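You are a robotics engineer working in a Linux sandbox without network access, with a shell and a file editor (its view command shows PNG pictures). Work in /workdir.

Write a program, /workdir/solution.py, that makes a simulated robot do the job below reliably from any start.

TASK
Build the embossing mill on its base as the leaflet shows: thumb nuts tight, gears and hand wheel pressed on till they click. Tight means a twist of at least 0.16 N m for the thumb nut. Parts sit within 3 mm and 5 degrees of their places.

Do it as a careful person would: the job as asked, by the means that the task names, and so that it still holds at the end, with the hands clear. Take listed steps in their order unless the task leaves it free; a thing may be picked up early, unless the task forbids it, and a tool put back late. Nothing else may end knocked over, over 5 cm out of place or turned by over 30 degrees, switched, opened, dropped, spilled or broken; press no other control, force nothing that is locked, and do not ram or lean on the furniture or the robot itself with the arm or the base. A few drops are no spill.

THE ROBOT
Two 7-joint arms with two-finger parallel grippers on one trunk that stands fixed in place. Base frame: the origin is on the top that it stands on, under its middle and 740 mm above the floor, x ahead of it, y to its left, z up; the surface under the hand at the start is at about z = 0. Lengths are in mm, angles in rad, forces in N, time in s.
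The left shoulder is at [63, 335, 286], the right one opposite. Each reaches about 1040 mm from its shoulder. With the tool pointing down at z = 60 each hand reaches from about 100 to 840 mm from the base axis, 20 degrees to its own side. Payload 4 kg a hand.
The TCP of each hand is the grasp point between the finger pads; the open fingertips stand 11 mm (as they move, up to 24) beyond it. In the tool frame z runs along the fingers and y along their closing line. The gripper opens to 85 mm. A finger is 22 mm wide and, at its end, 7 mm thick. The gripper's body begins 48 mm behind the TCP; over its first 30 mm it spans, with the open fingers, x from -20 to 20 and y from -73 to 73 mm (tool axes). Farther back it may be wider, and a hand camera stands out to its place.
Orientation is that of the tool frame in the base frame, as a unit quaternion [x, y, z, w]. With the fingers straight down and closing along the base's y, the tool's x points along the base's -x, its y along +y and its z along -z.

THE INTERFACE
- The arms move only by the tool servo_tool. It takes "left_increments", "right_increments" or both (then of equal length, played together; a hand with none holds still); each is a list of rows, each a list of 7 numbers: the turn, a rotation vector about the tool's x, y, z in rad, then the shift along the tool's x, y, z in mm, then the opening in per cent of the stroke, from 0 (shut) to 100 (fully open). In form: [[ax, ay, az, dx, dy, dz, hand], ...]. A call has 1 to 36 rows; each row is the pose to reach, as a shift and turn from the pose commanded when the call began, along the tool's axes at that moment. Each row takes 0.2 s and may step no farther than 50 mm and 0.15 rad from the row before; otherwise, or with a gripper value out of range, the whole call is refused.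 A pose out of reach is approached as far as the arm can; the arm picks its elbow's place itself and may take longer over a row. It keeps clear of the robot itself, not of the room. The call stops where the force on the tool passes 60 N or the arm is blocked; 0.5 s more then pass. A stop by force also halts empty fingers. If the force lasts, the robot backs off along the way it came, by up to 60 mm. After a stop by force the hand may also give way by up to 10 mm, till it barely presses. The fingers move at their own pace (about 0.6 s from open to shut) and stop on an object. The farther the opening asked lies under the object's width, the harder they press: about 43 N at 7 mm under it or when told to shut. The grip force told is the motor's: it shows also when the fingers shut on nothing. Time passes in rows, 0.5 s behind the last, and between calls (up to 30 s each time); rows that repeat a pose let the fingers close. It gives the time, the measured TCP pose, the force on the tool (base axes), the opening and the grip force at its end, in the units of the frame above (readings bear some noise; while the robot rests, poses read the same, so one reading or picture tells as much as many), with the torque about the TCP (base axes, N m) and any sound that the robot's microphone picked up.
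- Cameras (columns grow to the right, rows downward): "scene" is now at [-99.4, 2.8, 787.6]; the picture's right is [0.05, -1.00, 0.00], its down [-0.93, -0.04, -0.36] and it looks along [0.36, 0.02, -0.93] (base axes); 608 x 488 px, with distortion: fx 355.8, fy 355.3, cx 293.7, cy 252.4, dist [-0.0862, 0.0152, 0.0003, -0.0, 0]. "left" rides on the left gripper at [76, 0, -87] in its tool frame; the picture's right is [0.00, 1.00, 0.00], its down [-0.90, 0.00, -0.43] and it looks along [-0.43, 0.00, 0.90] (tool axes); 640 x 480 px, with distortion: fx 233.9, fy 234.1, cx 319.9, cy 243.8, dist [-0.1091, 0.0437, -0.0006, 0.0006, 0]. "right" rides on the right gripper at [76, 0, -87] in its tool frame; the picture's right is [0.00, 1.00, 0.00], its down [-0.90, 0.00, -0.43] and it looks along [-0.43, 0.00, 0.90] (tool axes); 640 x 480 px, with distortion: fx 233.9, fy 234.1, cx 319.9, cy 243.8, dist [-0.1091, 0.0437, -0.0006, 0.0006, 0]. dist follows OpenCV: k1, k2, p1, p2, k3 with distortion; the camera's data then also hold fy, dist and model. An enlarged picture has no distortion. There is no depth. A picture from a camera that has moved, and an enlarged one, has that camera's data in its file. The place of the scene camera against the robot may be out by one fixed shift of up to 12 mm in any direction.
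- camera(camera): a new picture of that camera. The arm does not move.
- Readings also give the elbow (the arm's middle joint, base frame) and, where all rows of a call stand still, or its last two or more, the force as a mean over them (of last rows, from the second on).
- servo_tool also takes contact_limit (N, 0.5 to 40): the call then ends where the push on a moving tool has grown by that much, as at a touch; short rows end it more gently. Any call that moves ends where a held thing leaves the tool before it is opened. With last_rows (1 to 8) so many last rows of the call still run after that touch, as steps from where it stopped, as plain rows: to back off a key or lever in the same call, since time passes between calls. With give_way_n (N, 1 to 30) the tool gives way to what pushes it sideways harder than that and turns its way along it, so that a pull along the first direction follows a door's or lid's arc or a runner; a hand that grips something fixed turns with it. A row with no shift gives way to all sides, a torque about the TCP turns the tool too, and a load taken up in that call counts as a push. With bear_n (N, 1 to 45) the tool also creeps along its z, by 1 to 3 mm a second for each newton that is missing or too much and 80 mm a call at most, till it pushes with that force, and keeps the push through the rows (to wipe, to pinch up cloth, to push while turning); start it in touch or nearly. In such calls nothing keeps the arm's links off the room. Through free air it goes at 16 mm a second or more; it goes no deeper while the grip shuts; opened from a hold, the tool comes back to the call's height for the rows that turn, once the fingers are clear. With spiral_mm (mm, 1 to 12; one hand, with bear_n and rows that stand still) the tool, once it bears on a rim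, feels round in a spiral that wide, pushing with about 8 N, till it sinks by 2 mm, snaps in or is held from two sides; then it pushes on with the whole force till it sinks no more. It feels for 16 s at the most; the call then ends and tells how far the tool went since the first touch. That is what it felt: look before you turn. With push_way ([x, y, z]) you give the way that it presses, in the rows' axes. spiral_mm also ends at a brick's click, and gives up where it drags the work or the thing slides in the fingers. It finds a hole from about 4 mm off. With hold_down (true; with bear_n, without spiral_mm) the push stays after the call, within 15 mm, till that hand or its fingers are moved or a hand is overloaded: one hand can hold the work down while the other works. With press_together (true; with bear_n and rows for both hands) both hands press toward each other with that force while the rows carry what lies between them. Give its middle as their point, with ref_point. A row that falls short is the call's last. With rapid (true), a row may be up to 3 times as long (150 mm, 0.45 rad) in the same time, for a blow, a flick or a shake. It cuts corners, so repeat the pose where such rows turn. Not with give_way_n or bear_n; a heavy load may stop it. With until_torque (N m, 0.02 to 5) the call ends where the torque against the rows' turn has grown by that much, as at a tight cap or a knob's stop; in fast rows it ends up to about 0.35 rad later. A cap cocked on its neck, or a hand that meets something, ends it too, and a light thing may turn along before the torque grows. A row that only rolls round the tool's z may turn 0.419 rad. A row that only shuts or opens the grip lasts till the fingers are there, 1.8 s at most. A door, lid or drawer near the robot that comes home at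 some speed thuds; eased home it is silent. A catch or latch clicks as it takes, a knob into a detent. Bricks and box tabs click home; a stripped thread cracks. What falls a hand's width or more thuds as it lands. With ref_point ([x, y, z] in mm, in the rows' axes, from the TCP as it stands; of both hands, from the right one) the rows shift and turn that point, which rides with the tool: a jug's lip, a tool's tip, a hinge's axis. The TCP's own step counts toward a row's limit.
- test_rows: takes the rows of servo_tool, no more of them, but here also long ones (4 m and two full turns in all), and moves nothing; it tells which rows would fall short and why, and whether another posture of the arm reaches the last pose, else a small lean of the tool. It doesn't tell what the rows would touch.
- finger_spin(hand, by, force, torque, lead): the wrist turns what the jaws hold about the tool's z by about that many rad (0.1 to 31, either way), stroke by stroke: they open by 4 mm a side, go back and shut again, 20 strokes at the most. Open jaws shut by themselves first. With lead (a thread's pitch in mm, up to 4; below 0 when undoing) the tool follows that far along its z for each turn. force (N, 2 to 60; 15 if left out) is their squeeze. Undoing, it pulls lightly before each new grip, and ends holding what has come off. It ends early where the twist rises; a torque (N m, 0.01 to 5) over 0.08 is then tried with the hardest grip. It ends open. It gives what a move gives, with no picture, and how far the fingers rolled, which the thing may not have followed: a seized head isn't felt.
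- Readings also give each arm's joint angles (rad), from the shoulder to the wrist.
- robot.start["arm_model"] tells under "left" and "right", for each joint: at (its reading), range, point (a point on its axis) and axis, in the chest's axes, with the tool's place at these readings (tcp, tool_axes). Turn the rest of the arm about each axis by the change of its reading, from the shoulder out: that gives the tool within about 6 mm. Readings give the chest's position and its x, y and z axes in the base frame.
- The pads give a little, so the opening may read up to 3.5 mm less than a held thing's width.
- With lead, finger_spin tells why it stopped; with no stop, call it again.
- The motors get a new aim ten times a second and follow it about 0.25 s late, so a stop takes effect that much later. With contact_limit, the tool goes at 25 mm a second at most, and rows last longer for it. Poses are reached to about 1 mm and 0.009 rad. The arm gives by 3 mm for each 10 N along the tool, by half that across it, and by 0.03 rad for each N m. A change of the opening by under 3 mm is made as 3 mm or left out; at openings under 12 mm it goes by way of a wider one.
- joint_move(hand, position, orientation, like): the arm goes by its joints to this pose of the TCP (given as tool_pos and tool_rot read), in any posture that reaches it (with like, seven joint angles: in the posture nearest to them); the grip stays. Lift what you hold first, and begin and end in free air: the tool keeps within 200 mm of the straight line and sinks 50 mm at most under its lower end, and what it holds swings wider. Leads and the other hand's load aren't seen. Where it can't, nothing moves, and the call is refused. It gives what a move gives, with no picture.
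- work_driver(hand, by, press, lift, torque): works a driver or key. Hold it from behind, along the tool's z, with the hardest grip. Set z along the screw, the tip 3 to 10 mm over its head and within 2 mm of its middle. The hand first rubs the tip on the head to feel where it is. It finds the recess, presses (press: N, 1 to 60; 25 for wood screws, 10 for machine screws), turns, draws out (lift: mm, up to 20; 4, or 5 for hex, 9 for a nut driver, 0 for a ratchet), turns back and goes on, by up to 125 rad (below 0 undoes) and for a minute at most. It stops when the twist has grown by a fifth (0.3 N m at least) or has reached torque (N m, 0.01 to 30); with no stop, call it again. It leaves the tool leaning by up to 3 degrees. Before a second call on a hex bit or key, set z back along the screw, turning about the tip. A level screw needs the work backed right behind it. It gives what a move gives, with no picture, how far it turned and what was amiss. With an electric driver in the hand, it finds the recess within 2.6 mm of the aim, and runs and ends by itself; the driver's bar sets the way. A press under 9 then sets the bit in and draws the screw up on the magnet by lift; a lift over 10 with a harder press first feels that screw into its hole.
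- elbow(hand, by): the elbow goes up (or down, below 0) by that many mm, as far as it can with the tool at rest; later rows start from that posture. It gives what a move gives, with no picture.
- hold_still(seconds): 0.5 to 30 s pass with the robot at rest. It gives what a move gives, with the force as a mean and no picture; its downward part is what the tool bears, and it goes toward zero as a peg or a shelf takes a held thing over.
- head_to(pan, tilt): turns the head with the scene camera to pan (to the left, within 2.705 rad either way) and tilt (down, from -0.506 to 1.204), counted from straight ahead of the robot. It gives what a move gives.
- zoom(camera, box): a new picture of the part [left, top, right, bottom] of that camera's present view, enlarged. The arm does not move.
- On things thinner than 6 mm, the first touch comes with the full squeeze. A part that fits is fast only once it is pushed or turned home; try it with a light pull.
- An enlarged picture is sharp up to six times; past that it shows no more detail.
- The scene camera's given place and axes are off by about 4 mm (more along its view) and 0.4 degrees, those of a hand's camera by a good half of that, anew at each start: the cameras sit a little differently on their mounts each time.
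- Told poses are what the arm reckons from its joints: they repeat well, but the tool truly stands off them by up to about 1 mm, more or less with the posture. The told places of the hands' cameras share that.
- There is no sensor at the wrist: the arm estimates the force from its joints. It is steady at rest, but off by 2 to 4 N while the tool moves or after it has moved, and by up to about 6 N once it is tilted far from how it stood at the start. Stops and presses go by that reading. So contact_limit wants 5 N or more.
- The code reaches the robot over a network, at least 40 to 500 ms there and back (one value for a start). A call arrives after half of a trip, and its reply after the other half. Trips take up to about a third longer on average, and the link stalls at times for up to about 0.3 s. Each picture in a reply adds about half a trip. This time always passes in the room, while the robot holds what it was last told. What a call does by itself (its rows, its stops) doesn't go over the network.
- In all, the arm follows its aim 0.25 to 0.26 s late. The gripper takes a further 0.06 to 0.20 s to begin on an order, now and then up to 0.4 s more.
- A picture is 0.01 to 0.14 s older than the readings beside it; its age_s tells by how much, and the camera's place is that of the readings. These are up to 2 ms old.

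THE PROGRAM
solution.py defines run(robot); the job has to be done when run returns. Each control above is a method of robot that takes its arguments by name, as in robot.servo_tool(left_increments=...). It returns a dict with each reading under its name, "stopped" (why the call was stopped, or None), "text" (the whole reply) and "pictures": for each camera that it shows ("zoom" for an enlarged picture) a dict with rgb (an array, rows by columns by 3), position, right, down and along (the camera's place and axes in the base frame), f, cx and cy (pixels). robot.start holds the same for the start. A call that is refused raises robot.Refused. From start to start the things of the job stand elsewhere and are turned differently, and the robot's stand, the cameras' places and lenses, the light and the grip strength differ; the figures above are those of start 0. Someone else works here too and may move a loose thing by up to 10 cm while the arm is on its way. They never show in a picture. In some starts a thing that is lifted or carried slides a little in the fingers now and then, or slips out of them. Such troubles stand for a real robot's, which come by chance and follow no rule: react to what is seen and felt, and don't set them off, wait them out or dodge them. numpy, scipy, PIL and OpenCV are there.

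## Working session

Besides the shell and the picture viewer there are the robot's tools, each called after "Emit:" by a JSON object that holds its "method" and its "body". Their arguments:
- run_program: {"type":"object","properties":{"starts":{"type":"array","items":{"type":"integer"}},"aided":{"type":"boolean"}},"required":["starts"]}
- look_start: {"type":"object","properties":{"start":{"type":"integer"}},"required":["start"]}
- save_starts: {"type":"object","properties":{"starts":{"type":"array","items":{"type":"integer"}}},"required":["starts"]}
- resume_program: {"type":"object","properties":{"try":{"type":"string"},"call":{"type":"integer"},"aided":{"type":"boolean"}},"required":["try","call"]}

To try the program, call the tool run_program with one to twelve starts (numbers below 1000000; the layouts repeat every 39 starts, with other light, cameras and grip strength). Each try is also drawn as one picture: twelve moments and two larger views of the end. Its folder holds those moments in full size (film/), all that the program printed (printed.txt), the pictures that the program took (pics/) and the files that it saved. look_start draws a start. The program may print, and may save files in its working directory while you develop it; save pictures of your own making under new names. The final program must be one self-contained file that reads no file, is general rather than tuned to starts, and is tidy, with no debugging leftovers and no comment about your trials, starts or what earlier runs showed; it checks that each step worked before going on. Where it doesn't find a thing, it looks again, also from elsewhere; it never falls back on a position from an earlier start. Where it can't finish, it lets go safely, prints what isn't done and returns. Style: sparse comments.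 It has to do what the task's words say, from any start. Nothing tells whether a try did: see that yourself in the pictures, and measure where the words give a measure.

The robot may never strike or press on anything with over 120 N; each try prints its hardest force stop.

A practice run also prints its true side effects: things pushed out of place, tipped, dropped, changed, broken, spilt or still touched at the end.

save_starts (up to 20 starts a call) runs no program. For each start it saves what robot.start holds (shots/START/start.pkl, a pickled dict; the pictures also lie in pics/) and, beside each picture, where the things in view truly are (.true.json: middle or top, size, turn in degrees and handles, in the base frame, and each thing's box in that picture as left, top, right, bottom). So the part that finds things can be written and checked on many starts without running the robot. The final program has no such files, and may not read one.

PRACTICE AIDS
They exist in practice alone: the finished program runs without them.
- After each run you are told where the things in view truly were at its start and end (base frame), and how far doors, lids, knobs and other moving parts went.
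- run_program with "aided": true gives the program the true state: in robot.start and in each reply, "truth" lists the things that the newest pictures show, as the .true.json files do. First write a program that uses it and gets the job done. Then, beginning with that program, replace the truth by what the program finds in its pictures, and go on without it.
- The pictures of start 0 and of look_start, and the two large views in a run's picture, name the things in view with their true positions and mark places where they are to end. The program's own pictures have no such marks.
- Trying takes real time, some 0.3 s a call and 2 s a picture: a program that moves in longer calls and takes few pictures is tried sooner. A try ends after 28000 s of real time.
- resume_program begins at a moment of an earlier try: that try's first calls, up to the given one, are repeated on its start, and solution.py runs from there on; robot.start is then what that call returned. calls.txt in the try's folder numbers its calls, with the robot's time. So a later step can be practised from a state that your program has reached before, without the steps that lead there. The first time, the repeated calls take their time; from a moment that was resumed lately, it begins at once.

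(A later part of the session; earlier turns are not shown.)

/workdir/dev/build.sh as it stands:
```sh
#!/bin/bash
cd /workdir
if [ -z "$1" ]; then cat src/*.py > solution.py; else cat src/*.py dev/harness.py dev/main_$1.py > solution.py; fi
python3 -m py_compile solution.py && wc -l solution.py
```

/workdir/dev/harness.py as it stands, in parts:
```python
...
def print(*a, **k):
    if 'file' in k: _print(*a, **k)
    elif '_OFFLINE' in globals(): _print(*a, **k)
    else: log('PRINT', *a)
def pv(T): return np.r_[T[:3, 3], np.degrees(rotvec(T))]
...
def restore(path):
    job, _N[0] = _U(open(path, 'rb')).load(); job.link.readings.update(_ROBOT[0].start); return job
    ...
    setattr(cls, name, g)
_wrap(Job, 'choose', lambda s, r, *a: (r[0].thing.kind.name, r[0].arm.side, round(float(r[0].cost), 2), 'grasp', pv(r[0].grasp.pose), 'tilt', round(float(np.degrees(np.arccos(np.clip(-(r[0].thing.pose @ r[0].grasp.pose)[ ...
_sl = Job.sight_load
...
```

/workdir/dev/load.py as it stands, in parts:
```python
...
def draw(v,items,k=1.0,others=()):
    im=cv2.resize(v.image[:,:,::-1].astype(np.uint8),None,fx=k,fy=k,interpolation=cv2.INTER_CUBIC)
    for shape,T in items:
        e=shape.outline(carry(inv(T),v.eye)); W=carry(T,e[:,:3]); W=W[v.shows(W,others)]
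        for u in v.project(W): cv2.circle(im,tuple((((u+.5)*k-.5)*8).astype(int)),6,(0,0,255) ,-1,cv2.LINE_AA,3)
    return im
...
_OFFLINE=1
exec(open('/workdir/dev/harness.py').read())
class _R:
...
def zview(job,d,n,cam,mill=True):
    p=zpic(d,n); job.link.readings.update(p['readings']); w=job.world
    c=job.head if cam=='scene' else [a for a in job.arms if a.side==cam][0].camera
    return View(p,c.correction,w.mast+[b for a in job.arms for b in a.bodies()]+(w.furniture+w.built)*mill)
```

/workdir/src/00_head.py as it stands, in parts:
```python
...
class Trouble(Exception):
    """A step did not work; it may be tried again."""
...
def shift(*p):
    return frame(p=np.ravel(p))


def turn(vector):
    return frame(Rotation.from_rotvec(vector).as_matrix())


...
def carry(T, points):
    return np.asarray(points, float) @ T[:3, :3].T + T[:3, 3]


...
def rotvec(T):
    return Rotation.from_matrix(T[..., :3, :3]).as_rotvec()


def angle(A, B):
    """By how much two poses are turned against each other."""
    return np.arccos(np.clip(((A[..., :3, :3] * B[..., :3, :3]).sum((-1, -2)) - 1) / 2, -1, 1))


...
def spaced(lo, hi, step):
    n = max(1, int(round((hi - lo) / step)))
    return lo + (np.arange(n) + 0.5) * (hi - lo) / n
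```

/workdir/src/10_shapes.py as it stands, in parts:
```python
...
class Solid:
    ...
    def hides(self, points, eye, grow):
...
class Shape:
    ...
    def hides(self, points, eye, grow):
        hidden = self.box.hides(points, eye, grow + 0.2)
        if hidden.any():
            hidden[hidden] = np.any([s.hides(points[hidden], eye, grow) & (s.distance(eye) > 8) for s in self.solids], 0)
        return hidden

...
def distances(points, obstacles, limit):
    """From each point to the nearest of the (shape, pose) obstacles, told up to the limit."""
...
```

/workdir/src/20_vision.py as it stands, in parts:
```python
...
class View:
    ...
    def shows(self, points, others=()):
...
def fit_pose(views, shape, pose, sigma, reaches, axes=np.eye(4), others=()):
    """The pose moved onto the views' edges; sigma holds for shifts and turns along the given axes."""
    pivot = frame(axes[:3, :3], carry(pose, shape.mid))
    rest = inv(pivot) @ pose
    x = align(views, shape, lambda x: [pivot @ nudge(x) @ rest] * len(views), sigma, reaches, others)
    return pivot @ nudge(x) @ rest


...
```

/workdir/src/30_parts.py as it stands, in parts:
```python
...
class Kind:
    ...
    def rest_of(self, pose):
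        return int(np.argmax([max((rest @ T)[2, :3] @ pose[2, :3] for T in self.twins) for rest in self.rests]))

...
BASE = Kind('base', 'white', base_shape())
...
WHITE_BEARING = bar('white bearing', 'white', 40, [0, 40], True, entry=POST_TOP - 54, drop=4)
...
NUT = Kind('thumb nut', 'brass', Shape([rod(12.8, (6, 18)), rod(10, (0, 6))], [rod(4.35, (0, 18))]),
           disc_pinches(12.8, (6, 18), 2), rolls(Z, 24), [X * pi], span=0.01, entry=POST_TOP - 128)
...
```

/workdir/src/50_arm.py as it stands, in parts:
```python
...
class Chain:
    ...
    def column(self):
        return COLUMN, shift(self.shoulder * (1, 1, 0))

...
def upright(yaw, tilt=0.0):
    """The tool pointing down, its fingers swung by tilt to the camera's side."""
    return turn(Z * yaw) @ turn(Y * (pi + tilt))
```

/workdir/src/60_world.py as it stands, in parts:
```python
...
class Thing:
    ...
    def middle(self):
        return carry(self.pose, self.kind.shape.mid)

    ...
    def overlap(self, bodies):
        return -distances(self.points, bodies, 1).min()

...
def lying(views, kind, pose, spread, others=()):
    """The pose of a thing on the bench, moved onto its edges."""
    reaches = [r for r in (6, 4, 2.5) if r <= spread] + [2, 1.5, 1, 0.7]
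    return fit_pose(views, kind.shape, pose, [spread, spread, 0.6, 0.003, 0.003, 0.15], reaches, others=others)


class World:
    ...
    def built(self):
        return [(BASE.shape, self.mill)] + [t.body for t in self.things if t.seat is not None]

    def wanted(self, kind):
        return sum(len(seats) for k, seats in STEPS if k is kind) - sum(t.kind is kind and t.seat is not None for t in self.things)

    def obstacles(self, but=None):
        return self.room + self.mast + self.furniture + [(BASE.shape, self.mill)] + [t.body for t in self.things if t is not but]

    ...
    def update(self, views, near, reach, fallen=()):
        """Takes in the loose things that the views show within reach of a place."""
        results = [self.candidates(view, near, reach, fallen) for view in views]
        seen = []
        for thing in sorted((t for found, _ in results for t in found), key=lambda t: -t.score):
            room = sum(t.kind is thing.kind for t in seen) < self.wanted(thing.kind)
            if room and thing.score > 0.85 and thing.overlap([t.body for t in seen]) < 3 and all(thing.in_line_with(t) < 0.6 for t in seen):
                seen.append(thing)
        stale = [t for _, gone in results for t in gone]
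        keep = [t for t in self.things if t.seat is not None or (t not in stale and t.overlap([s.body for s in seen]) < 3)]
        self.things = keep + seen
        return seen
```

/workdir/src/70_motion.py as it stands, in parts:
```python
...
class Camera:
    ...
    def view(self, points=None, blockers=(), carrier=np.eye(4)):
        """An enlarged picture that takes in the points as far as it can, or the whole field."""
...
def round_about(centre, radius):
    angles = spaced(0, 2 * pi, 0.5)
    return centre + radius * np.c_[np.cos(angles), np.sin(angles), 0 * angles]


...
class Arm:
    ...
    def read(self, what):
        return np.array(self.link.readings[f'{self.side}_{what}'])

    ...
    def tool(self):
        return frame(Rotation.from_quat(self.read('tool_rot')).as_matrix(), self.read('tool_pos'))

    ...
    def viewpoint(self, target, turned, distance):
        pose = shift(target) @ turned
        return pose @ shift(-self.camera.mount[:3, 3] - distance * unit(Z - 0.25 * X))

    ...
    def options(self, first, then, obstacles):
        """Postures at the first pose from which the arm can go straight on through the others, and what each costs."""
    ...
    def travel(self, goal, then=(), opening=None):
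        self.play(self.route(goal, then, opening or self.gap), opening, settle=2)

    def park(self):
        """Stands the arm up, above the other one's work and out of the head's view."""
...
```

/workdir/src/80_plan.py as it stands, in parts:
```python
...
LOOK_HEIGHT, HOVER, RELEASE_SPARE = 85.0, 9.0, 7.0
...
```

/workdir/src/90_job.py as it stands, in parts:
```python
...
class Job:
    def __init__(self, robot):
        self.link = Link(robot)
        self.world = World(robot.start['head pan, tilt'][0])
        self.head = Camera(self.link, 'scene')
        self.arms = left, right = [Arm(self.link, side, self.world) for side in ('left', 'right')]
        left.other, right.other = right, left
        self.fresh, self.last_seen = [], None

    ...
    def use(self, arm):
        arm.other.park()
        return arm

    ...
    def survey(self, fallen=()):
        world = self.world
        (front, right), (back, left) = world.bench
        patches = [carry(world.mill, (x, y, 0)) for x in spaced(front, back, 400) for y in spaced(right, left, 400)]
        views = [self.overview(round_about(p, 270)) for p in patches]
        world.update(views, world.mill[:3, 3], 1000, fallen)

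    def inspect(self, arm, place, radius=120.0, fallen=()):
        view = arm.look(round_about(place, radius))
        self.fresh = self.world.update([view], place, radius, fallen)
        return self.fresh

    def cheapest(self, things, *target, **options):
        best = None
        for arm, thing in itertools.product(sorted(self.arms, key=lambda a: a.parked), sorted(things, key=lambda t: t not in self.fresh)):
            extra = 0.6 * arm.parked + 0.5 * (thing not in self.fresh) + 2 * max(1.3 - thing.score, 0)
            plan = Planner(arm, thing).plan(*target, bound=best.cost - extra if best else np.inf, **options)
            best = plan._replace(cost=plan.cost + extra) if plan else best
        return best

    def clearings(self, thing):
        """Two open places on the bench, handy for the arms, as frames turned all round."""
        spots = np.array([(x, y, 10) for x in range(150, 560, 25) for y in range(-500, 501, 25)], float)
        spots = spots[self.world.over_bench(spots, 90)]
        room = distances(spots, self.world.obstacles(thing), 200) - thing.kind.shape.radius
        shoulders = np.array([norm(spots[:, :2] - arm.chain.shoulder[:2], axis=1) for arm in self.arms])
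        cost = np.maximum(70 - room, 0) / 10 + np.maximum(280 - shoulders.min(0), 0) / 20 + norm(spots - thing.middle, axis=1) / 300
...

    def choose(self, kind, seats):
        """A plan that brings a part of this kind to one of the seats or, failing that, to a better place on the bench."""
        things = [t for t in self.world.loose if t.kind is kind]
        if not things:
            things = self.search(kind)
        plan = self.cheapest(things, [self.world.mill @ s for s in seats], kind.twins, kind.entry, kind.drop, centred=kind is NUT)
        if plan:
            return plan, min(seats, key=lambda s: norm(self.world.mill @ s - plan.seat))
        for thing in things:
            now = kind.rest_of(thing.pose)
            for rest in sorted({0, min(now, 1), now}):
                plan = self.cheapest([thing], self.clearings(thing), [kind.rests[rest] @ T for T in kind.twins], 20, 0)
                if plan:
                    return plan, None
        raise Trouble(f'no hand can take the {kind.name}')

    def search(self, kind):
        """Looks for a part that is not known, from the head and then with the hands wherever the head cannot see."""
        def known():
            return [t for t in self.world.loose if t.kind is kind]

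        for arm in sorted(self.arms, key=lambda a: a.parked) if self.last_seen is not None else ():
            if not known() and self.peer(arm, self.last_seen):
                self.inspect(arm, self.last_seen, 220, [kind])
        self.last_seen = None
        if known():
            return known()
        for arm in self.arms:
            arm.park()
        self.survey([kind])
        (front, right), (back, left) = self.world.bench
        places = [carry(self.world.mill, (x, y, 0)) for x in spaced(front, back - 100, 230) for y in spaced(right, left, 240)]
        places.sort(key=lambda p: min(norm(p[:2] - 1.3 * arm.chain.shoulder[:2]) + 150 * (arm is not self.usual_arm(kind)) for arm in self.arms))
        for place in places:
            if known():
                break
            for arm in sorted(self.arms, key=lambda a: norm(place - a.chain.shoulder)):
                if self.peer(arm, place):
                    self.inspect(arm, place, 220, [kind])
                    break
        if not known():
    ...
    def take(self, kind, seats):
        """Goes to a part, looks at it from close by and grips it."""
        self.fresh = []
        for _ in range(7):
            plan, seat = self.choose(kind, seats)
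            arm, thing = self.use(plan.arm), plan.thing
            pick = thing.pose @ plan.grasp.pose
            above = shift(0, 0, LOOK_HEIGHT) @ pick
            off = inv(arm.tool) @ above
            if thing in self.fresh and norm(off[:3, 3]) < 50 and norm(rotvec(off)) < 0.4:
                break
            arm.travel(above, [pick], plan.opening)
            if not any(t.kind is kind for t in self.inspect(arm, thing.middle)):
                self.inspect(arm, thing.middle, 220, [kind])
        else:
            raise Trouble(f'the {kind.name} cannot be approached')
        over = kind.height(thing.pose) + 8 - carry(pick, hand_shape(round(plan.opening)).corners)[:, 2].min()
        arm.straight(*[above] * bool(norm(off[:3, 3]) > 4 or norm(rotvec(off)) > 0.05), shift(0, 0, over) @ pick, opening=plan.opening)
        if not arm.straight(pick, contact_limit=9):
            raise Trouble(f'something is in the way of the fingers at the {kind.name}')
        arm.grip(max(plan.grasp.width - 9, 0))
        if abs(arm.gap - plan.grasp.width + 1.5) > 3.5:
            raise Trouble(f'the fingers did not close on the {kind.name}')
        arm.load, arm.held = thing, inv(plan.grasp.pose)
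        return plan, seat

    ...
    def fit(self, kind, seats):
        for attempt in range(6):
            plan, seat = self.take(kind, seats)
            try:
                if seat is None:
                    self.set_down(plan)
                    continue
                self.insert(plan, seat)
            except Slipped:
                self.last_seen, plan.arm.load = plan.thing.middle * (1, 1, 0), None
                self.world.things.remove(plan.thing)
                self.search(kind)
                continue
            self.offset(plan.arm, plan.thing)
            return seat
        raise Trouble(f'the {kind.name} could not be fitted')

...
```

Emit:
{"method": "resume_program", "body": {"try": "012_start17", "call": 116}}

```text
start 17: the program ran to its end; ended at 341 s after 22 calls; force stops 0; side effects: none; picture: runs/015_start17/film.png
truly, at the start (base frame, mm): side cheek middle [197.0, -59.0, 20.0], turned 6.0 degrees; side cheek middle [149.0, 90.0, 20.0], turned -100.0 degrees; white bearing middle [188.0, 453.0, 20.0], turned 83.0 degrees; white bearing middle [412.0, 471.0, 20.0], turned 25.0 degrees; black bearing middle [315.0, 201.0, 9.0], turned 28.0 degrees; black bearing middle [385.0, 168.0, 9.0], turned -2.0 degrees; pressure pad middle [292.0, 342.0, 4.0], turned -51.0 degrees; pressure pad middle [238.0, 182.0, 4.0], turned 166.0 degrees; feed table middle [553.0, 436.0, 28.0], turned 24.0 degrees; feed table middle [408.0, 352.0, 28.0], turned 6.0 degrees; plain roller middle [432.0, 1.0, 22.0], turned -173.0 degrees; patterned roller middle [504.0, 13.0, 22.0], turned -174.0 degrees; top bridge middle [527.0, -367.0, 16.0], turned 40.0 degrees; thumb nut middle [198.0, -161.0, 9.0], turned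 80.0 degrees; thumb nut middle [380.0, -264.0, 9.0], turned -35.0 degrees; thumb nut middle [307.0, -155.0, 9.0], turned -67.0 degrees
truly, at the end (base frame, mm): side cheek middle [297.0, 80.0, 34.0], turned -90.0 degrees; side cheek middle [297.0, -60.0, 34.0], turned -90.0 degrees; white bearing middle [188.0, 453.0, 20.0], turned 83.0 degrees; white bearing middle [297.0, -60.0, 74.0], turned 90.0 degrees; black bearing middle [315.0, 201.0, 9.0], turned 28.0 degrees; black bearing middle [385.0, 168.0, 9.0], turned -2.0 degrees; pressure pad middle [292.0, 342.0, 4.0], turned -51.0 degrees; pressure pad middle [238.0, 182.0, 4.0], turned 166.0 degrees; feed table middle [348.0, 11.0, 42.0], turned 90.0 degrees; feed table middle [248.0, 11.0, 42.0], turned 90.0 degrees; plain roller middle [297.0, -4.0, 54.0], turned -178.0 degrees; patterned roller middle [504.0, 13.0, 22.0], turned -173.0 degrees; top bridge middle [527.0, -367.0, 16.0], turned 40.0 degrees; thumb nut middle [198.0, -161.0, 9.0], turned 80.0 degrees; thumb nut middle [380.0, -264.0, 9.0], turned -35.0 degrees; thumb nut middle [307.0, -155.0, 9.0], turned -67.0 degrees
EXC
```

```bash
cd /workdir && dev/l 015
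```

```text
[116 0s r0] ===== 6 white bearing
[116 0s r0] choose ('white bearing', 'left', 0.62, 'grasp', ([ 0.01, 0. , 44.58, 180. , 0. , -0.02]), 'tilt', 0, 'open', (36.0), 'rel', 0.0, ([ 0., -70., 54.])) (0.2s)
[117 308s r4] servo_tool left 24 {} [408.5, 472.4, 129.6] gap 38.1 F [1.1, 0.5, 1.5] 
[118 308s r5] update 15 [('white bearing', 410.6, 470.5, 20.4, 115, 1.61)]
[118 308s r5] choose ('white bearing', 'left', 0.06, 'grasp', ([ -0.03, -0. , 44.59, 180. , 0. , 0.09]), 'tilt', 0, 'open', (36.0), 'rel', 0.0, ([ 0., -70., 54.])) (0.1s)
[119 310s r6] servo_tool left 2 {} [411.6, 470.4, 71.0] gap 37.6 F [1.7, 0.8, 1.6] 
[120 312s r7] servo_tool left 1 {'contact_limit': 9} [410.7, 469.9, 45.5] gap 38.1 F [1.4, 0.1, 2.8] 
[121 313s r9] servo_tool left 1 {'contact_limit': 40} [410.7, 470.1, 45.6] gap 20.0 F [1.4, 0.3, 2.9] 
[122 321s r20] servo_tool left 36 {} [392.3, 45.0, 246.9] gap 20.0 F [1.2, 0.1, 1.6] 
[123 324s r25] servo_tool left 13 {} [296.0, -58.8, 197.2] gap 20.0 F [1.7, 0.2, 0.3] 
[124 324s r26] sight_load 0.9 moved [ 0.54 0.26 -0.36] [-0.05 -0.04 0.22]
[125 324s r26] sight_mill [-0.05 -0.3 0.5 -0.06 -0. -0.04] (0.8s)
[126 326s r28] servo_tool left 2 {} [297.5, -59.7, 192.5] gap 20.0 F [1.8, -0.8, 0.3] 
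[127 328s r30] servo_tool left 5 {'contact_limit': 8} [296.9, -60.3, 182.7] gap 20.0 F [0.6, 0.5, 1.3] 
[128 332s r36] servo_tool left 2 {'contact_limit': 15} [296.6, -59.8, 99.8] gap 20.0 F [1.2, 1.2, 1.2] 
[129 333s r37] servo_tool left 1 {'contact_limit': 40} [296.6, -59.7, 99.9] gap 27.5 F [0.9, 1.3, 2.1] 
[130 334s r38] servo_tool left 4 {} [297.1, -60.2, 198.6] gap 27.5 F [1.9, -0.7, 1.5] 
[131 334s r39] offset ('white bearing', 0.94, ([ 0.21, -0.3 , 0.25, 0.23, 0.02, -0.15])) (0.6s)
[131 334s r39] CKPT p6 call 131
[131 334s r39] ===== 7 white bearing
[132 340s r42] servo_tool left 21 {} [524.5, 330.1, 793.9] gap 27.5 F [0.8, -2.0, 0.6] 
[138 340s r56] update 14 [('black bearing', 314.5, 202.0, 8.9, 119, 1.78), ('pressure pad', 292.0, 342.6, 3.9, 39, 1.77), ('thumb nut', 305.8, -154.1, 8.9, 0, 1.75), ('blue gear', 353.2, -330.4, 6.0, 14, 1.75),
[138 340s r58] Traceback (most recent call last):
 File "solution.py", line 1563, in run
 job.fit(kind, job.open_seats(seats)); save(job, f'p{n}')
 ~~~~~~~^^^^^^^^^^^^^^^^^^^^^^^^^^^^^
 File "solution.py", line 1468, in fit
 plan, seat = self.take(kind, seats)
 ~~~~~~~~~^^^^^^^^^^^^^
 File "solution.py", line 1363, in take
 plan, seat = self.choose(kind, seats)
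 ~~~~~~~~~~~^^^^^^^^^^^^^
 File "solution.py", line 1538, in g
 t = time.time(); r = f(self, *a, **k); log(name, fmt(self, r, *a, **k), f'({time.time()-t:.1f}s)'); return r
 ~^^^^^^^^^^^^^^^
 File "solution.py", line 1313, in choose
 raise Trouble(f'no hand can take the {kind.name}')
<run_path>.Trouble: no hand can take the white bearing
```

```bash
cd /workdir && grep ' update ' runs/015_start17/log.txt | tail -1 | cut -c1-1200; cat > dev/t5.py <<'E'
exec(open('/workdir/dev/load.py').read())
job=restore('/workdir/runs/015_start17/p6.ck'); w=job.world
for t in w.things: print(t.kind.name,t.middle,round(t.score,2),t.seat is not None)
ims=[]
for n in range(133,139):
    v=zview(job,'runs/015_start17',n,'scene'); ims.append(draw(v,[t.body for t in w.loose]))
cv2.imwrite('/workdir/view/a.jpg',np.vstack([np.hstack(ims[:3]),np.hstack(ims[3:])]))
E
OMP_NUM_THREADS=1 python3 dev/t5.py
```

```text
[138 340s r56] update 14 [('black bearing', 314.5, 202.0, 8.9, 119, 1.78), ('pressure pad', 292.0, 342.6, 3.9, 39, 1.77), ('thumb nut', 305.8, -154.1, 8.9, 0, 1.75), ('blue gear', 353.2, -330.4, 6.0, 14, 1.75), ('black bearing', 384.3, 168.6, 8.8, 88, 1.7), ('pressure pad', 237.5, 182.3, 3.9, 76, 1.68), ('thumb nut', 196.7, -159.9, 9.0, 0, 1.67), ('hand wheel', 406.1, -181.3, 20.1, -91, 1.65), ('thumb nut', 378.9, -264.2, 8.9, 0, 1.64), ('thumb nut', 135.1, -344.0, 9.0, 0, 1.61), ('top bridge', 526.0, -367.1, 15.7, 129, 1.61), ('yellow gear', 283.3, -361.9, 6.0, 19, 1.6), ('patterned roller', 503.5, 13.3, 21.3, 3, 1.36), ('white bearing', -32.4, 371.1, 10.0, 69, 1.08)]
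pressure pad [291.86 342.56   3.93] 1.81 False
black bearing [314.49 202.03   8.9 ] 1.78 False
blue gear [ 353.22 -330.38    6.01] 1.75 False
pressure pad [237.45 182.36   3.9 ] 1.73 False
thumb nut [ 305.74 -153.96    8.97] 1.73 False
black bearing [384.27 168.57   8.91] 1.69 False
hand wheel [ 406.17 -181.28   20.03] 1.65 False
thumb nut [ 378.91 -264.16    8.95] 1.63 False
top bridge [ 525.86 -366.97   15.88] 1.63 False
yellow gear [ 283.27 -361.95    6.03] 1.61 False
thumb nut [ 135.13 -343.87    8.99] 1.61 False
feed table [346.21  10.47  41.99] 1.58 True
feed table [246.21  10.54  42.32] 1.58 True
pressure pad [290.28 342.1    3.89] 1.08 False
side cheek [296.13 -59.49  34.61] 1.78 True
thumb nut [ 196.52 -160.36    9.01] 1.63 False
side cheek [296.24  80.51  34.7 ] 1.75 True
patterned roller [502.76  12.22  21.51] 1.36 False
plain roller [296.24  -4.51  54.56] 1.11 True
white bearing [296.26 -59.52  74.6 ] 1.61 True
```

View /workdir/view/a.jpg

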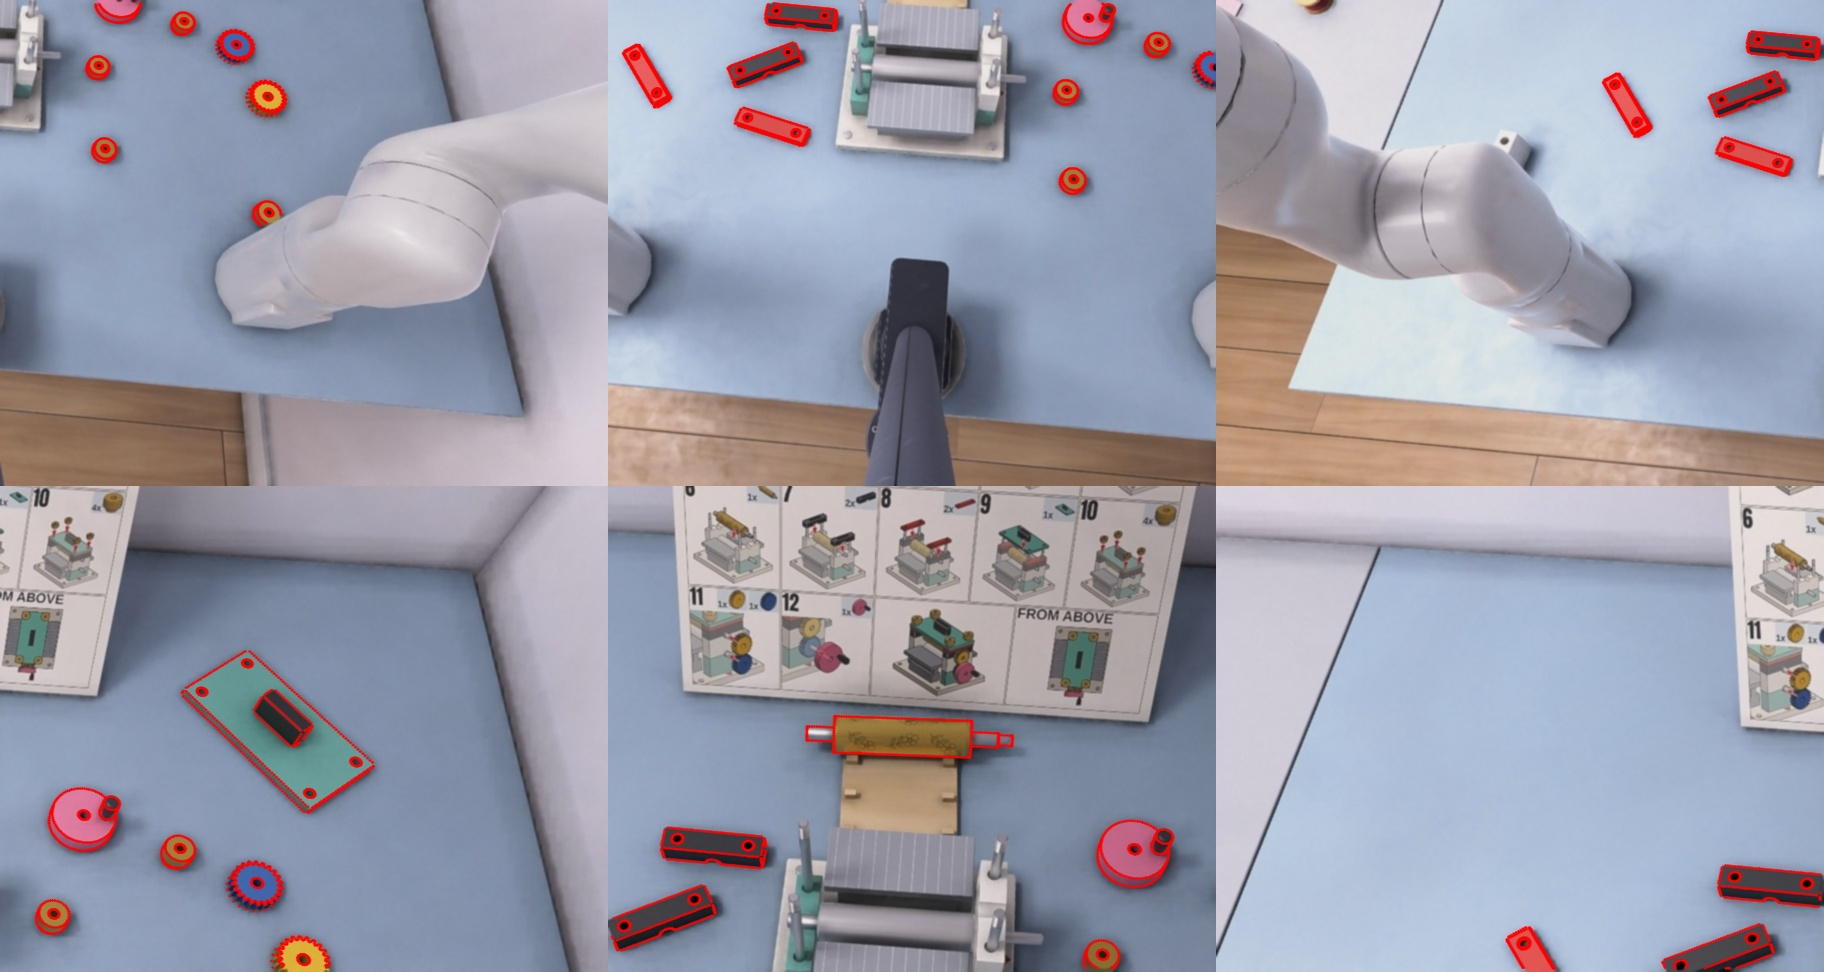

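```bash
cd /workdir && python3 - <<'E'
p='/workdir/src/60_world.py'; s=open(p).read()
s=s.replace("return -distances(self.points, bodies, 1).min()","return -distances(np.vstack([self.points, self.middle]), bodies, 1).min()")
s=s.replace("if room and thing.score > 0.85 and","if room and thing.score > (1.15 if thing.kind.rest_of(thing.pose) else 0.85) and")
s=s.replace('''    def wanted(self, kind):''','''    def spots(self, step, margin):
        return carry(self.mill, [(x, y, 10) for x in spaced(*self.bench[:, 0] + (margin, -margin), step)
                                 for y in spaced(*self.bench[:, 1] + (margin, -margin), step)])

    def known(self, kind):
        return [t for t in self.loose if t.kind is kind]

    def forget(self, thing):
        self.things = [t for t in self.things if t is not thing]

    def wanted(self, kind):''')
open(p,'w').write(s)
p='/workdir/src/90_job.py'; s=open(p).read()
s=s.replace('''        world.update(views, world.mill[:3, 3], 1000, fallen)
''','''        world.update(views, world.mill[:3, 3], 1000, fallen)
        return views
''')
s=s.replace('''        self.fresh = self.world.update([view], place, radius, fallen)
        return self.fresh
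''','''        self.fresh = self.world.update([view], place, radius, fallen)
        return view

    def confirm(self, arm, thing):
        """Looks for a thing from where the hand is: at its place, then round about, then lying otherwise."""
        for radius, fallen in ((120, ()), (230, [thing.kind])):
            self.inspect(arm, thing.middle, radius, fallen)
            if any(t.kind is thing.kind for t in self.fresh):
                break
        self.world.forget(thing)

    def revisit(self, thing):
        arm = self.peer(thing.middle)
        self.world.forget(thing)
        if arm:
            self.confirm(arm, thing)
''')
a=s.index('    def choose('); b=s.index('        over = kind.height')
s=s[:a]+'''    def choose(self, kind, seats):
        """A plan that brings a part of this kind to one of the seats or, failing that, to a better place on the bench."""
        things = self.world.known(kind)
        plan = self.cheapest(things, [self.world.mill @ s for s in seats], kind.twins, kind.entry, kind.drop, centred=kind is NUT)
        if plan:
            return plan, min(seats, key=lambda s: norm(self.world.mill @ s - plan.seat))
        for thing in things:
            now = kind.rest_of(thing.pose)
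            for rest in sorted({0, min(now, 1), now}):
                plan = self.cheapest([thing], self.clearings(thing), [kind.rests[rest] @ T for T in kind.twins], 20, 0)
                if plan:
                    return plan, None
        return None, None

    def search(self, kind):
        """Looks for a missing part from the head, then with the hands: first where the head cannot see, then everywhere."""
        world = self.world
        for arm in self.arms:
            arm.park()
        spots = world.spots(35, 30)
        spots = spots[distances(spots, world.furniture + world.mast + [a.chain.column() for a in self.arms] + world.built[:1], 20) > 15]
        shown = np.any([view.shows(spots) for view in self.survey([kind])], 0)
        near = norm(spots[:, None] - spots, axis=2)
        for unseen in ((near[~shown] < 45).any(0), np.ones(len(spots), bool)):
            while unseen.any() and not world.known(kind):
                worth = (near[:, unseen] < 130).sum(1) * unseen * np.exp(-(norm(spots - world.mill[:3, 3], axis=1) / 400) ** 2)
                best = worth.argmax()
                arm = self.peer(spots[best])
                if arm:
                    unseen &= ~(self.inspect(arm, spots[best], 230, [kind]).shows(spots) & (near[best] < 170))
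                unseen &= near[best] > 60
        if not world.known(kind):
            raise Trouble(f'no {kind.name} is to be found')

    def peer(self, place):
        """Brings a hand's camera to where it sees the place; returns that arm, if there is one."""
        blockers = self.world.mast + self.world.furniture + self.world.built + [arm.chain.column() for arm in self.arms]
        around, found = round_about(place, 35), []
        for arm, tilt, yaw in itertools.product(self.arms, (0, -0.3, -0.6), spaced(-pi, pi, 0.7)):
            pose = arm.viewpoint(place, upright(yaw, tilt), 320)
            costs = arm.options(pose, [], arm.obstacles(whole=False))[1]
            eye = carry(pose, arm.camera.mount[:3, 3])
            hidden = np.any([shape.hides(carry(inv(T), around), carry(inv(T), eye), 0) for shape, T in blockers], 0).mean()
            if len(costs) and hidden < 0.7:
                found.append((costs.min() + 4 * hidden - tilt + 0.6 * arm.parked + 0.15 * angle(arm.tool, pose), arm, pose))
        for _, arm, pose in sorted(found, key=lambda f: f[0])[:5]:
            try:
                self.use(arm).travel(pose, opening=85)
                return arm
            except Trouble:
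                continue

    def take(self, kind, seats):
        """Goes to a part, looks at it from close by and grips it."""
        self.fresh = []
        for _ in range(10):
            if not self.world.known(kind):
                self.search(kind)
            plan, seat = self.choose(kind, seats)
            if plan is None:
                doubtful = [t for t in self.world.known(kind) if t not in self.fresh]
                if not doubtful:
                    raise Trouble(f'no hand can take the {kind.name}')
                self.revisit(doubtful[0])
                continue
            arm, thing = self.use(plan.arm), plan.thing
            pick = thing.pose @ plan.grasp.pose
            above = shift(0, 0, LOOK_HEIGHT) @ pick
            off = inv(arm.tool) @ above
            if thing in self.fresh and norm(off[:3, 3]) < 50 and norm(rotvec(off)) < 0.4:
                break
            arm.travel(above, [pick], plan.opening)
            self.confirm(arm, thing)
        else:
            raise Trouble(f'the {kind.name} cannot be approached')
'''+s[b:]
s=s.replace('''                self.last_seen, plan.arm.load = plan.thing.middle * (1, 1, 0), None
                self.world.things.remove(plan.thing)
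                self.search(kind)
''','''                plan.arm.load, plan.thing.pose = None, shift(0, 0, 15 - plan.thing.middle[2]) @ plan.thing.pose
                self.revisit(plan.thing)
''')
s=s.replace("self.fresh, self.last_seen = [], None","self.fresh = []")
open(p,'w').write(s)
p='/workdir/dev/harness.py'; s=open(p).read()
s=s.replace("lambda s, r, *a: (r[0].thing.kind.name,","lambda s, r, *a: r[0] and (r[0].thing.kind.name,")
open(p,'w').write(s)
E
echo "dict(upto=13, **{'from':'015_start17/p6'})" > dev/cfg.txt; dev/build.sh steps; sed -n 129,133p runs/015_start17/calls.txt; head -3 runs/015_start17/calls.txt
```

```text
1588 solution.py
129 332.9 s servo_tool
130 334.4 s servo_tool
131 334.5 s zoom
132 339.6 s servo_tool
133 339.7 s zoom
1 0.1 s zoom
2 2.3 s zoom
3 6.3 s servo_tool
```

Emit:
{"method": "resume_program", "body": {"try": "015_start17", "call": 131}}

```text
start 17: the program ran to its end; ended at 424 s after 53 calls; force stops 0; side effects: mill middle0 is still touched; picture: runs/016_start17/film.png
truly, at the start (base frame, mm): side cheek middle [197.0, -59.0, 20.0], turned 6.0 degrees; side cheek middle [149.0, 90.0, 20.0], turned -100.0 degrees; white bearing middle [188.0, 453.0, 20.0], turned 83.0 degrees; white bearing middle [412.0, 471.0, 20.0], turned 25.0 degrees; black bearing middle [315.0, 201.0, 9.0], turned 28.0 degrees; black bearing middle [385.0, 168.0, 9.0], turned -2.0 degrees; pressure pad middle [292.0, 342.0, 4.0], turned -51.0 degrees; pressure pad middle [238.0, 182.0, 4.0], turned 166.0 degrees; feed table middle [553.0, 436.0, 28.0], turned 24.0 degrees; feed table middle [408.0, 352.0, 28.0], turned 6.0 degrees; plain roller middle [432.0, 1.0, 22.0], turned -173.0 degrees; patterned roller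 middle [504.0, 13.0, 22.0], turned -174.0 degrees; top bridge middle [527.0, -367.0, 16.0], turned 40.0 degrees; thumb nut middle [198.0, -161.0, 9.0], turned 80.0 degrees; thumb nut middle [380.0, -264.0, 9.0], turned -35.0 degrees; thumb nut middle [307.0, -155.0, 9.0], turned -67.0 degrees
truly, at the end (base frame, mm): side cheek middle [297.0, 80.0, 34.0], turned -90.0 degrees; side cheek middle [297.0, -60.0, 34.0], turned -90.0 degrees; white bearing middle [300.0, 80.0, 173.0], turned 90.0 degrees; white bearing middle [297.0, -59.0, 74.0], turned 90.0 degrees; black bearing middle [315.0, 201.0, 9.0], turned 28.0 degrees; black bearing middle [385.0, 168.0, 9.0], turned -2.0 degrees; pressure pad middle [292.0, 342.0, 4.0], turned -51.0 degrees; pressure pad middle [238.0, 182.0, 4.0], turned 166.0 degrees; feed table middle [348.0, 11.0, 42.0], turned 90.0 degrees; feed table middle [248.0, 11.0, 42.0], turned 90.0 degrees; plain roller middle [297.0, -4.0, 54.0], turned -178.0 degrees; patterned roller middle [504.0, 13.0, 22.0], turned -173.0 degrees; top bridge middle [527.0, -367.0, 16.0], turned 40.0 degrees; thumb nut middle [198.0, -161.0, 9.0], turned 80.0 degrees; thumb nut middle [380.0, -264.0, 9.0], turned -35.0 degrees; thumb nut middle [307.0, -155.0, 9.0], turned -67.0 degrees
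EXC
```

```bash
cd /workdir && dev/l 016 100 260
```

```text
[131 0s r36] ===== 7 white bearing
[132 337s r39] servo_tool left 20 {} [525.7, 327.5, 795.1] gap 27.5 F [2.2, -2.7, 1.0] 
[138 337s r52] update 13 [('black bearing', 314.5, 202.0, 8.9, 119, 1.78), ('pressure pad', 292.0, 342.6, 3.9, 39, 1.77), ('thumb nut', 305.8, -154.1, 9.0, 0, 1.75), ('blue gear', 353.2, -330.3, 6.0, 14, 1.75), ('black bearing', 384.3, 168.6, 8.8, 88, 1.69), (
[139 353s r61] servo_tool left 20 {} [138.7, 426.9, 289.1] gap 85.1 F [-0.5, 0.5, 0.2] STOP stopped in row 19 (left hand): the arm was blocked (arm near the robot's body); the commanded pose is now the measured one 
[139 353s r61] text: left joints allow a turn about the tool's z of: [1.745, -3.142] | stops so far: 1 | stopped in row 19 (left hand): the arm was blocked (arm near the robot's body); the commanded pose is now the measured one
[140 361s r66] servo_tool left 36 {} [134.4, 426.8, 420.8] gap 85.1 F [2.2, 0.3, 0.0] 
[141 364s r68] servo_tool left 6 {} [134.4, 426.7, 234.1] gap 85.1 F [1.4, 0.7, 0.5] 
[142 364s r70] update 14 [('pressure pad', 290.4, 341.0, 3.7, 39, 1.5), ('white bearing', 188.0, 452.9, 20.0, 173, 1.36)]
[142 364s r71] choose ('white bearing', 'left', 1.02, 'grasp', ([ -3.69, -0. , 47.68, 0. , 160.01, -0. ]), 'tilt', 20, 'open', (36.0), 'rel', 0.0, 'RELOCATE') (0.7s)
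[143 375s r77] servo_tool left 36 {} [190.8, 452.4, 132.2] gap 36.3 F [1.8, 1.2, 1.3] 
[144 376s r78] servo_tool left 2 {} [192.0, 452.3, 133.3] gap 36.3 F [2.2, 0.8, 1.2] 
[145 376s r79] update 14 [('white bearing', 187.4, 453.3, 20.5, 173, 1.13)]
[145 376s r80] choose ('white bearing', 'left', 1.07, 'grasp', ([ -3.67, 0. , 47.68, -0. , 160.04, 0. ]), 'tilt', 20, 'open', (36.0), 'rel', 0.0, 'RELOCATE') (0.5s)
[146 378s r81] servo_tool left 2 {} [190.8, 453.4, 73.9] gap 36.3 F [0.8, 1.4, 2.2] 
[147 380s r82] servo_tool left 1 {'contact_limit': 9} [191.5, 452.4, 47.6] gap 36.3 F [0.6, 0.7, 0.4] 
[148 381s r84] servo_tool left 1 {'contact_limit': 40} [191.5, 452.3, 47.7] gap 20.0 F [0.7, 0.7, 0.4] 
[149 384s r88] servo_tool left 10 {} [303.0, 501.1, 77.9] gap 20.0 F [1.1, -0.4, -0.2] 
[150 384s r89] sight_load 0.77 moved [-0.87 -0.14 -0.47] [-0.07 -0.47 0.05]
[151 385s r90] servo_tool left 1 {} [304.5, 499.4, 52.6] gap 20.0 F [1.6, 1.3, 0.6] 
[152 386s r93] servo_tool left 4 {'contact_limit': 6} [304.5, 500.2, 47.9] gap 20.0 F [0.1, 0.7, 3.1] 
[153 388s r94] servo_tool left 1 {'contact_limit': 40} [304.6, 500.4, 46.9] gap 27.5 F [1.6, 0.3, 0.0] 
[154 389s r95] servo_tool left 3 {} [303.7, 499.8, 116.9] gap 27.5 F [0.8, 0.7, 0.4] 
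[154 389s r95] choose ('white bearing', 'left', 0.91, 'grasp', ([ -0.02, -0. , 44.59, -0. , 179.96, -0. ]), 'tilt', 0, 'open', (36.0), 'rel', 0.0, ([ 0., 70., 54.])) (0.0s)
[155 391s r96] servo_tool left 5 {} [301.0, 501.0, 130.4] gap 36.3 F [0.8, -0.4, 0.6] 
[156 391s r97] update 14 [('white bearing', 300.7, 500.6, 21.2, -180, 1.7)]
[156 391s r97] choose ('white bearing', 'left', 0.02, 'grasp', ([ -0. , -0. , 44.58, -0. , 179.99, -0. ]), 'tilt', 0, 'open', (36.0), 'rel', 0.0, ([ 0., 70., 54.])) (0.0s)
[157 392s r98] servo_tool left 2 {} [300.6, 499.9, 72.5] gap 36.3 F [0.7, -0.5, 1.1] 
[158 394s r99] servo_tool left 1 {'contact_limit': 9} [300.1, 500.7, 45.9] gap 36.3 F [1.2, -1.6, 1.2] 
[159 395s r100] servo_tool left 1 {'contact_limit': 40} [300.0, 500.7, 46.1] gap 20.0 F [1.1, -1.8, 3.8] 
[160 400s r109] servo_tool left 20 {} [295.5, 80.4, 197.1] gap 20.0 F [1.5, 0.4, 1.6] 
[161 400s r109] sight_load 0.83 moved [ 0.36 -0.22 0.67] [-0.06 -0.1 -0.13]
[162 400s r110] sight_mill [ 0.37 0.22 0.18 0.03 -0.06 -0.03] (0.8s)
[163 402s r112] servo_tool left 2 {} [296.7, 80.5, 193.1] gap 20.0 F [-0.1, -0.1, -0.7] 
[164 403s r114] servo_tool left 4 {'contact_limit': 8} [296.7, 79.8, 182.9] gap 20.0 F [1.0, 1.2, 1.0] 
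[165 405s r117] servo_tool left 2 {'contact_limit': 15} [297.1, 79.9, 174.2] gap 20.0 F [2.4, 0.3, 1.3] STOP stopped in row 1 (left hand): the force on the tool changed by as much as was asked; the commanded pose now lies on the row's line, as far along as the
[165 405s r117] text: left joints allow a turn about the tool's z of: [5.236, -2.269] | stops so far: 1 | stopped in row 1 (left hand): the force on the tool changed by as much as was asked; the commanded pose now lies on the row's line, as far along as the to
[166 406s r119] servo_tool left 3 {} [296.5, 80.1, 199.0] gap 20.0 F [0.7, -0.6, 0.5] 
[167 406s r120] sight_load 0.85 moved [-0.05 -0.13 0.15] [-0.04 -0.17 -0.04]
[168 406s r120] sight_mill [ 0.48 0.33 0.11 0.03 -0.06 -0.01] (0.7s)
[169 408s r122] servo_tool left 2 {} [296.5, 80.0, 193.7] gap 20.0 F [0.8, 1.4, 0.4] 
[170 409s r125] servo_tool left 5 {'contact_limit': 8} [296.7, 80.6, 182.3] gap 20.0 F [1.7, -1.6, 1.5] 
[171 411s r127] servo_tool left 2 {'contact_limit': 15} [297.0, 80.4, 174.1] gap 20.0 F [0.5, -0.6, 1.2] STOP stopped in row 1 (left hand): the force on the tool changed by as much as was asked; the commanded pose now lies on the row's line, as far along as th
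[171 411s r127] text: left joints allow a turn about the tool's z of: [5.236, -2.269] | stops so far: 1 | stopped in row 1 (left hand): the force on the tool changed by as much as was asked; the commanded pose now lies on the row's line, as far along as the to
[172 412s r129] servo_tool left 3 {} [297.1, 80.6, 199.5] gap 20.0 F [0.8, 0.2, -0.3] 
[173 412s r130] sight_load 0.85 moved [-0.16 0.14 0.08] [-0.05 -0.08 0.15]
[174 412s r130] sight_mill [ 0.45 0.27 0.33 0.03 -0.06 -0.01] (0.9s)
[175 414s r133] servo_tool left 2 {} [296.1, 80.5, 193.5] gap 20.0 F [1.2, 0.8, 0.5] 
[176 415s r135] servo_tool left 4 {'contact_limit': 8} [296.9, 80.0, 183.4] gap 20.0 F [1.9, 0.7, 1.1] 
[177 417s r137] servo_tool left 2 {'contact_limit': 15} [297.1, 79.4, 173.9] gap 20.0 F [2.4, 0.4, 3.7] STOP stopped in row 1 (left hand): the force on the tool changed by as much as was asked; the commanded pose now lies on the row's line, as far along as the
[177 417s r137] text: left joints allow a turn about the tool's z of: [5.236, -2.269] | stops so far: 1 | stopped in row 1 (left hand): the force on the tool changed by as much as was asked; the commanded pose now lies on the row's line, as far along as the to
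[178 418s r139] servo_tool left 3 {} [297.5, 80.0, 200.0] gap 20.0 F [1.7, 0.0, 0.3] 
[179 418s r140] sight_load 0.84 moved [-0.06 -0.02 0.19] [-0.06 -0.2 0.03]
[180 418s r140] sight_mill [ 0.56 0.43 0.15 0.02 -0.06 -0.01] (0.9s)
[181 419s r142] servo_tool left 2 {} [296.5, 80.8, 193.3] gap 20.0 F [1.9, 0.1, -0.5] 
[182 421s r146] servo_tool left 4 {'contact_limit': 8} [296.4, 80.1, 183.7] gap 20.0 F [2.3, 0.4, 0.5] 
[183 422s r151] servo_tool left 2 {'contact_limit': 15} [296.8, 80.0, 174.0] gap 20.0 F [0.7, 0.4, 1.7] STOP stopped in row 1 (left hand): the force on the tool changed by as much as was asked; the commanded pose now lies on the row's line, as far along as the
[183 422s r151] text: left joints allow a turn about the tool's z of: [5.236, -2.269] | stops so far: 1 | stopped in row 1 (left hand): the force on the tool changed by as much as was asked; the commanded pose now lies on the row's line, as far along as the to
[184 424s r155] servo_tool left 3 {} [297.3, 80.3, 199.5] gap 20.0 F [1.0, -0.4, 0.7] 
[184 424s r155] Traceback (most recent call last):
 File "solution.py", line 1586, in run
 job.fit(kind, job.open_seats(seats)); save(job, f'p{n}')
 ~~~~~~~^^^^^^^^^^^^^^^^^^^^^^^^^^^^^
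 File "solution.py", line 1497, in fit
 self.insert(plan, seat)
 ~~~~~~~~~~~^^^^^^^^^^^^
 File "solution.py", line 1465, in insert
 raise Trouble(f'the {kind.name} does not go onto its seat')
<run_path>.Trouble: the white bearing does not go onto its seat
```

```bash
cd /workdir && cat > dev/t5.py <<'E'
exec(open('/workdir/dev/load.py').read())
job=restore('/workdir/runs/015_start17/p6.ck'); w=job.world; arm=job.arms[0]; d='runs/016_start17'
ims=[]
for n in (156,179,180):
    v=zview(job,d,n,'left',False); tool=arm.tool; print(pv(tool),pv(v.pose))
    if n==156: T=lying([v],WHITE_BEARING,shift(300.7,500.6,0),4)
    elif n==179:
        T=tool@inv(shift(0,0,44.6)@turn(Y*pi)); T=fit_pose([v],WHITE_BEARING.shape,T,[3,.3,3,.006,.06,.006],[3,2,1.5,1,.6],tool); H=inv(tool)@T
    else: T=tool@H
    print(pv(T),carry(T,[0,0,20]))
    ims+= [cv2.resize(v.image[:,:,::-1].astype(np.uint8),None,fx=1,fy=1),draw(v,[(WHITE_BEARING.shape,T)]+[(BASE.shape,w.mill)]*(n==180))]
cv2.imwrite('/workdir/view/a.jpg',np.vstack([np.hstack(ims[::2]),np.hstack(ims[1::2])]),[1,95])
E
OMP_NUM_THREADS=1 python3 dev/t5.py
```

```text
[301.   501.   130.4  180.    -0.54   0.54] [ 374.1   503.22  212.53  112.9  -113.81  -25.2 ]
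[300.54 500.6    0.69  -0.     0.06   0.01] [300.56 500.6   20.69]
[297.5   80.   200.   180.     0.36   0.54] [ 370.28   82.9   281.73  113.37 -113.22  -25.12]
[ 297.69   80.14  154.36   -0.3    -0.26 -179.71] [297.76  80.2  174.36]
[297.5   80.   200.   180.     0.36   0.54] [ 370.28   83.    281.73  113.37 -113.22  -25.13]
[ 297.69   80.14  154.36   -0.3    -0.26 -179.71] [297.76  80.2  174.36]
```

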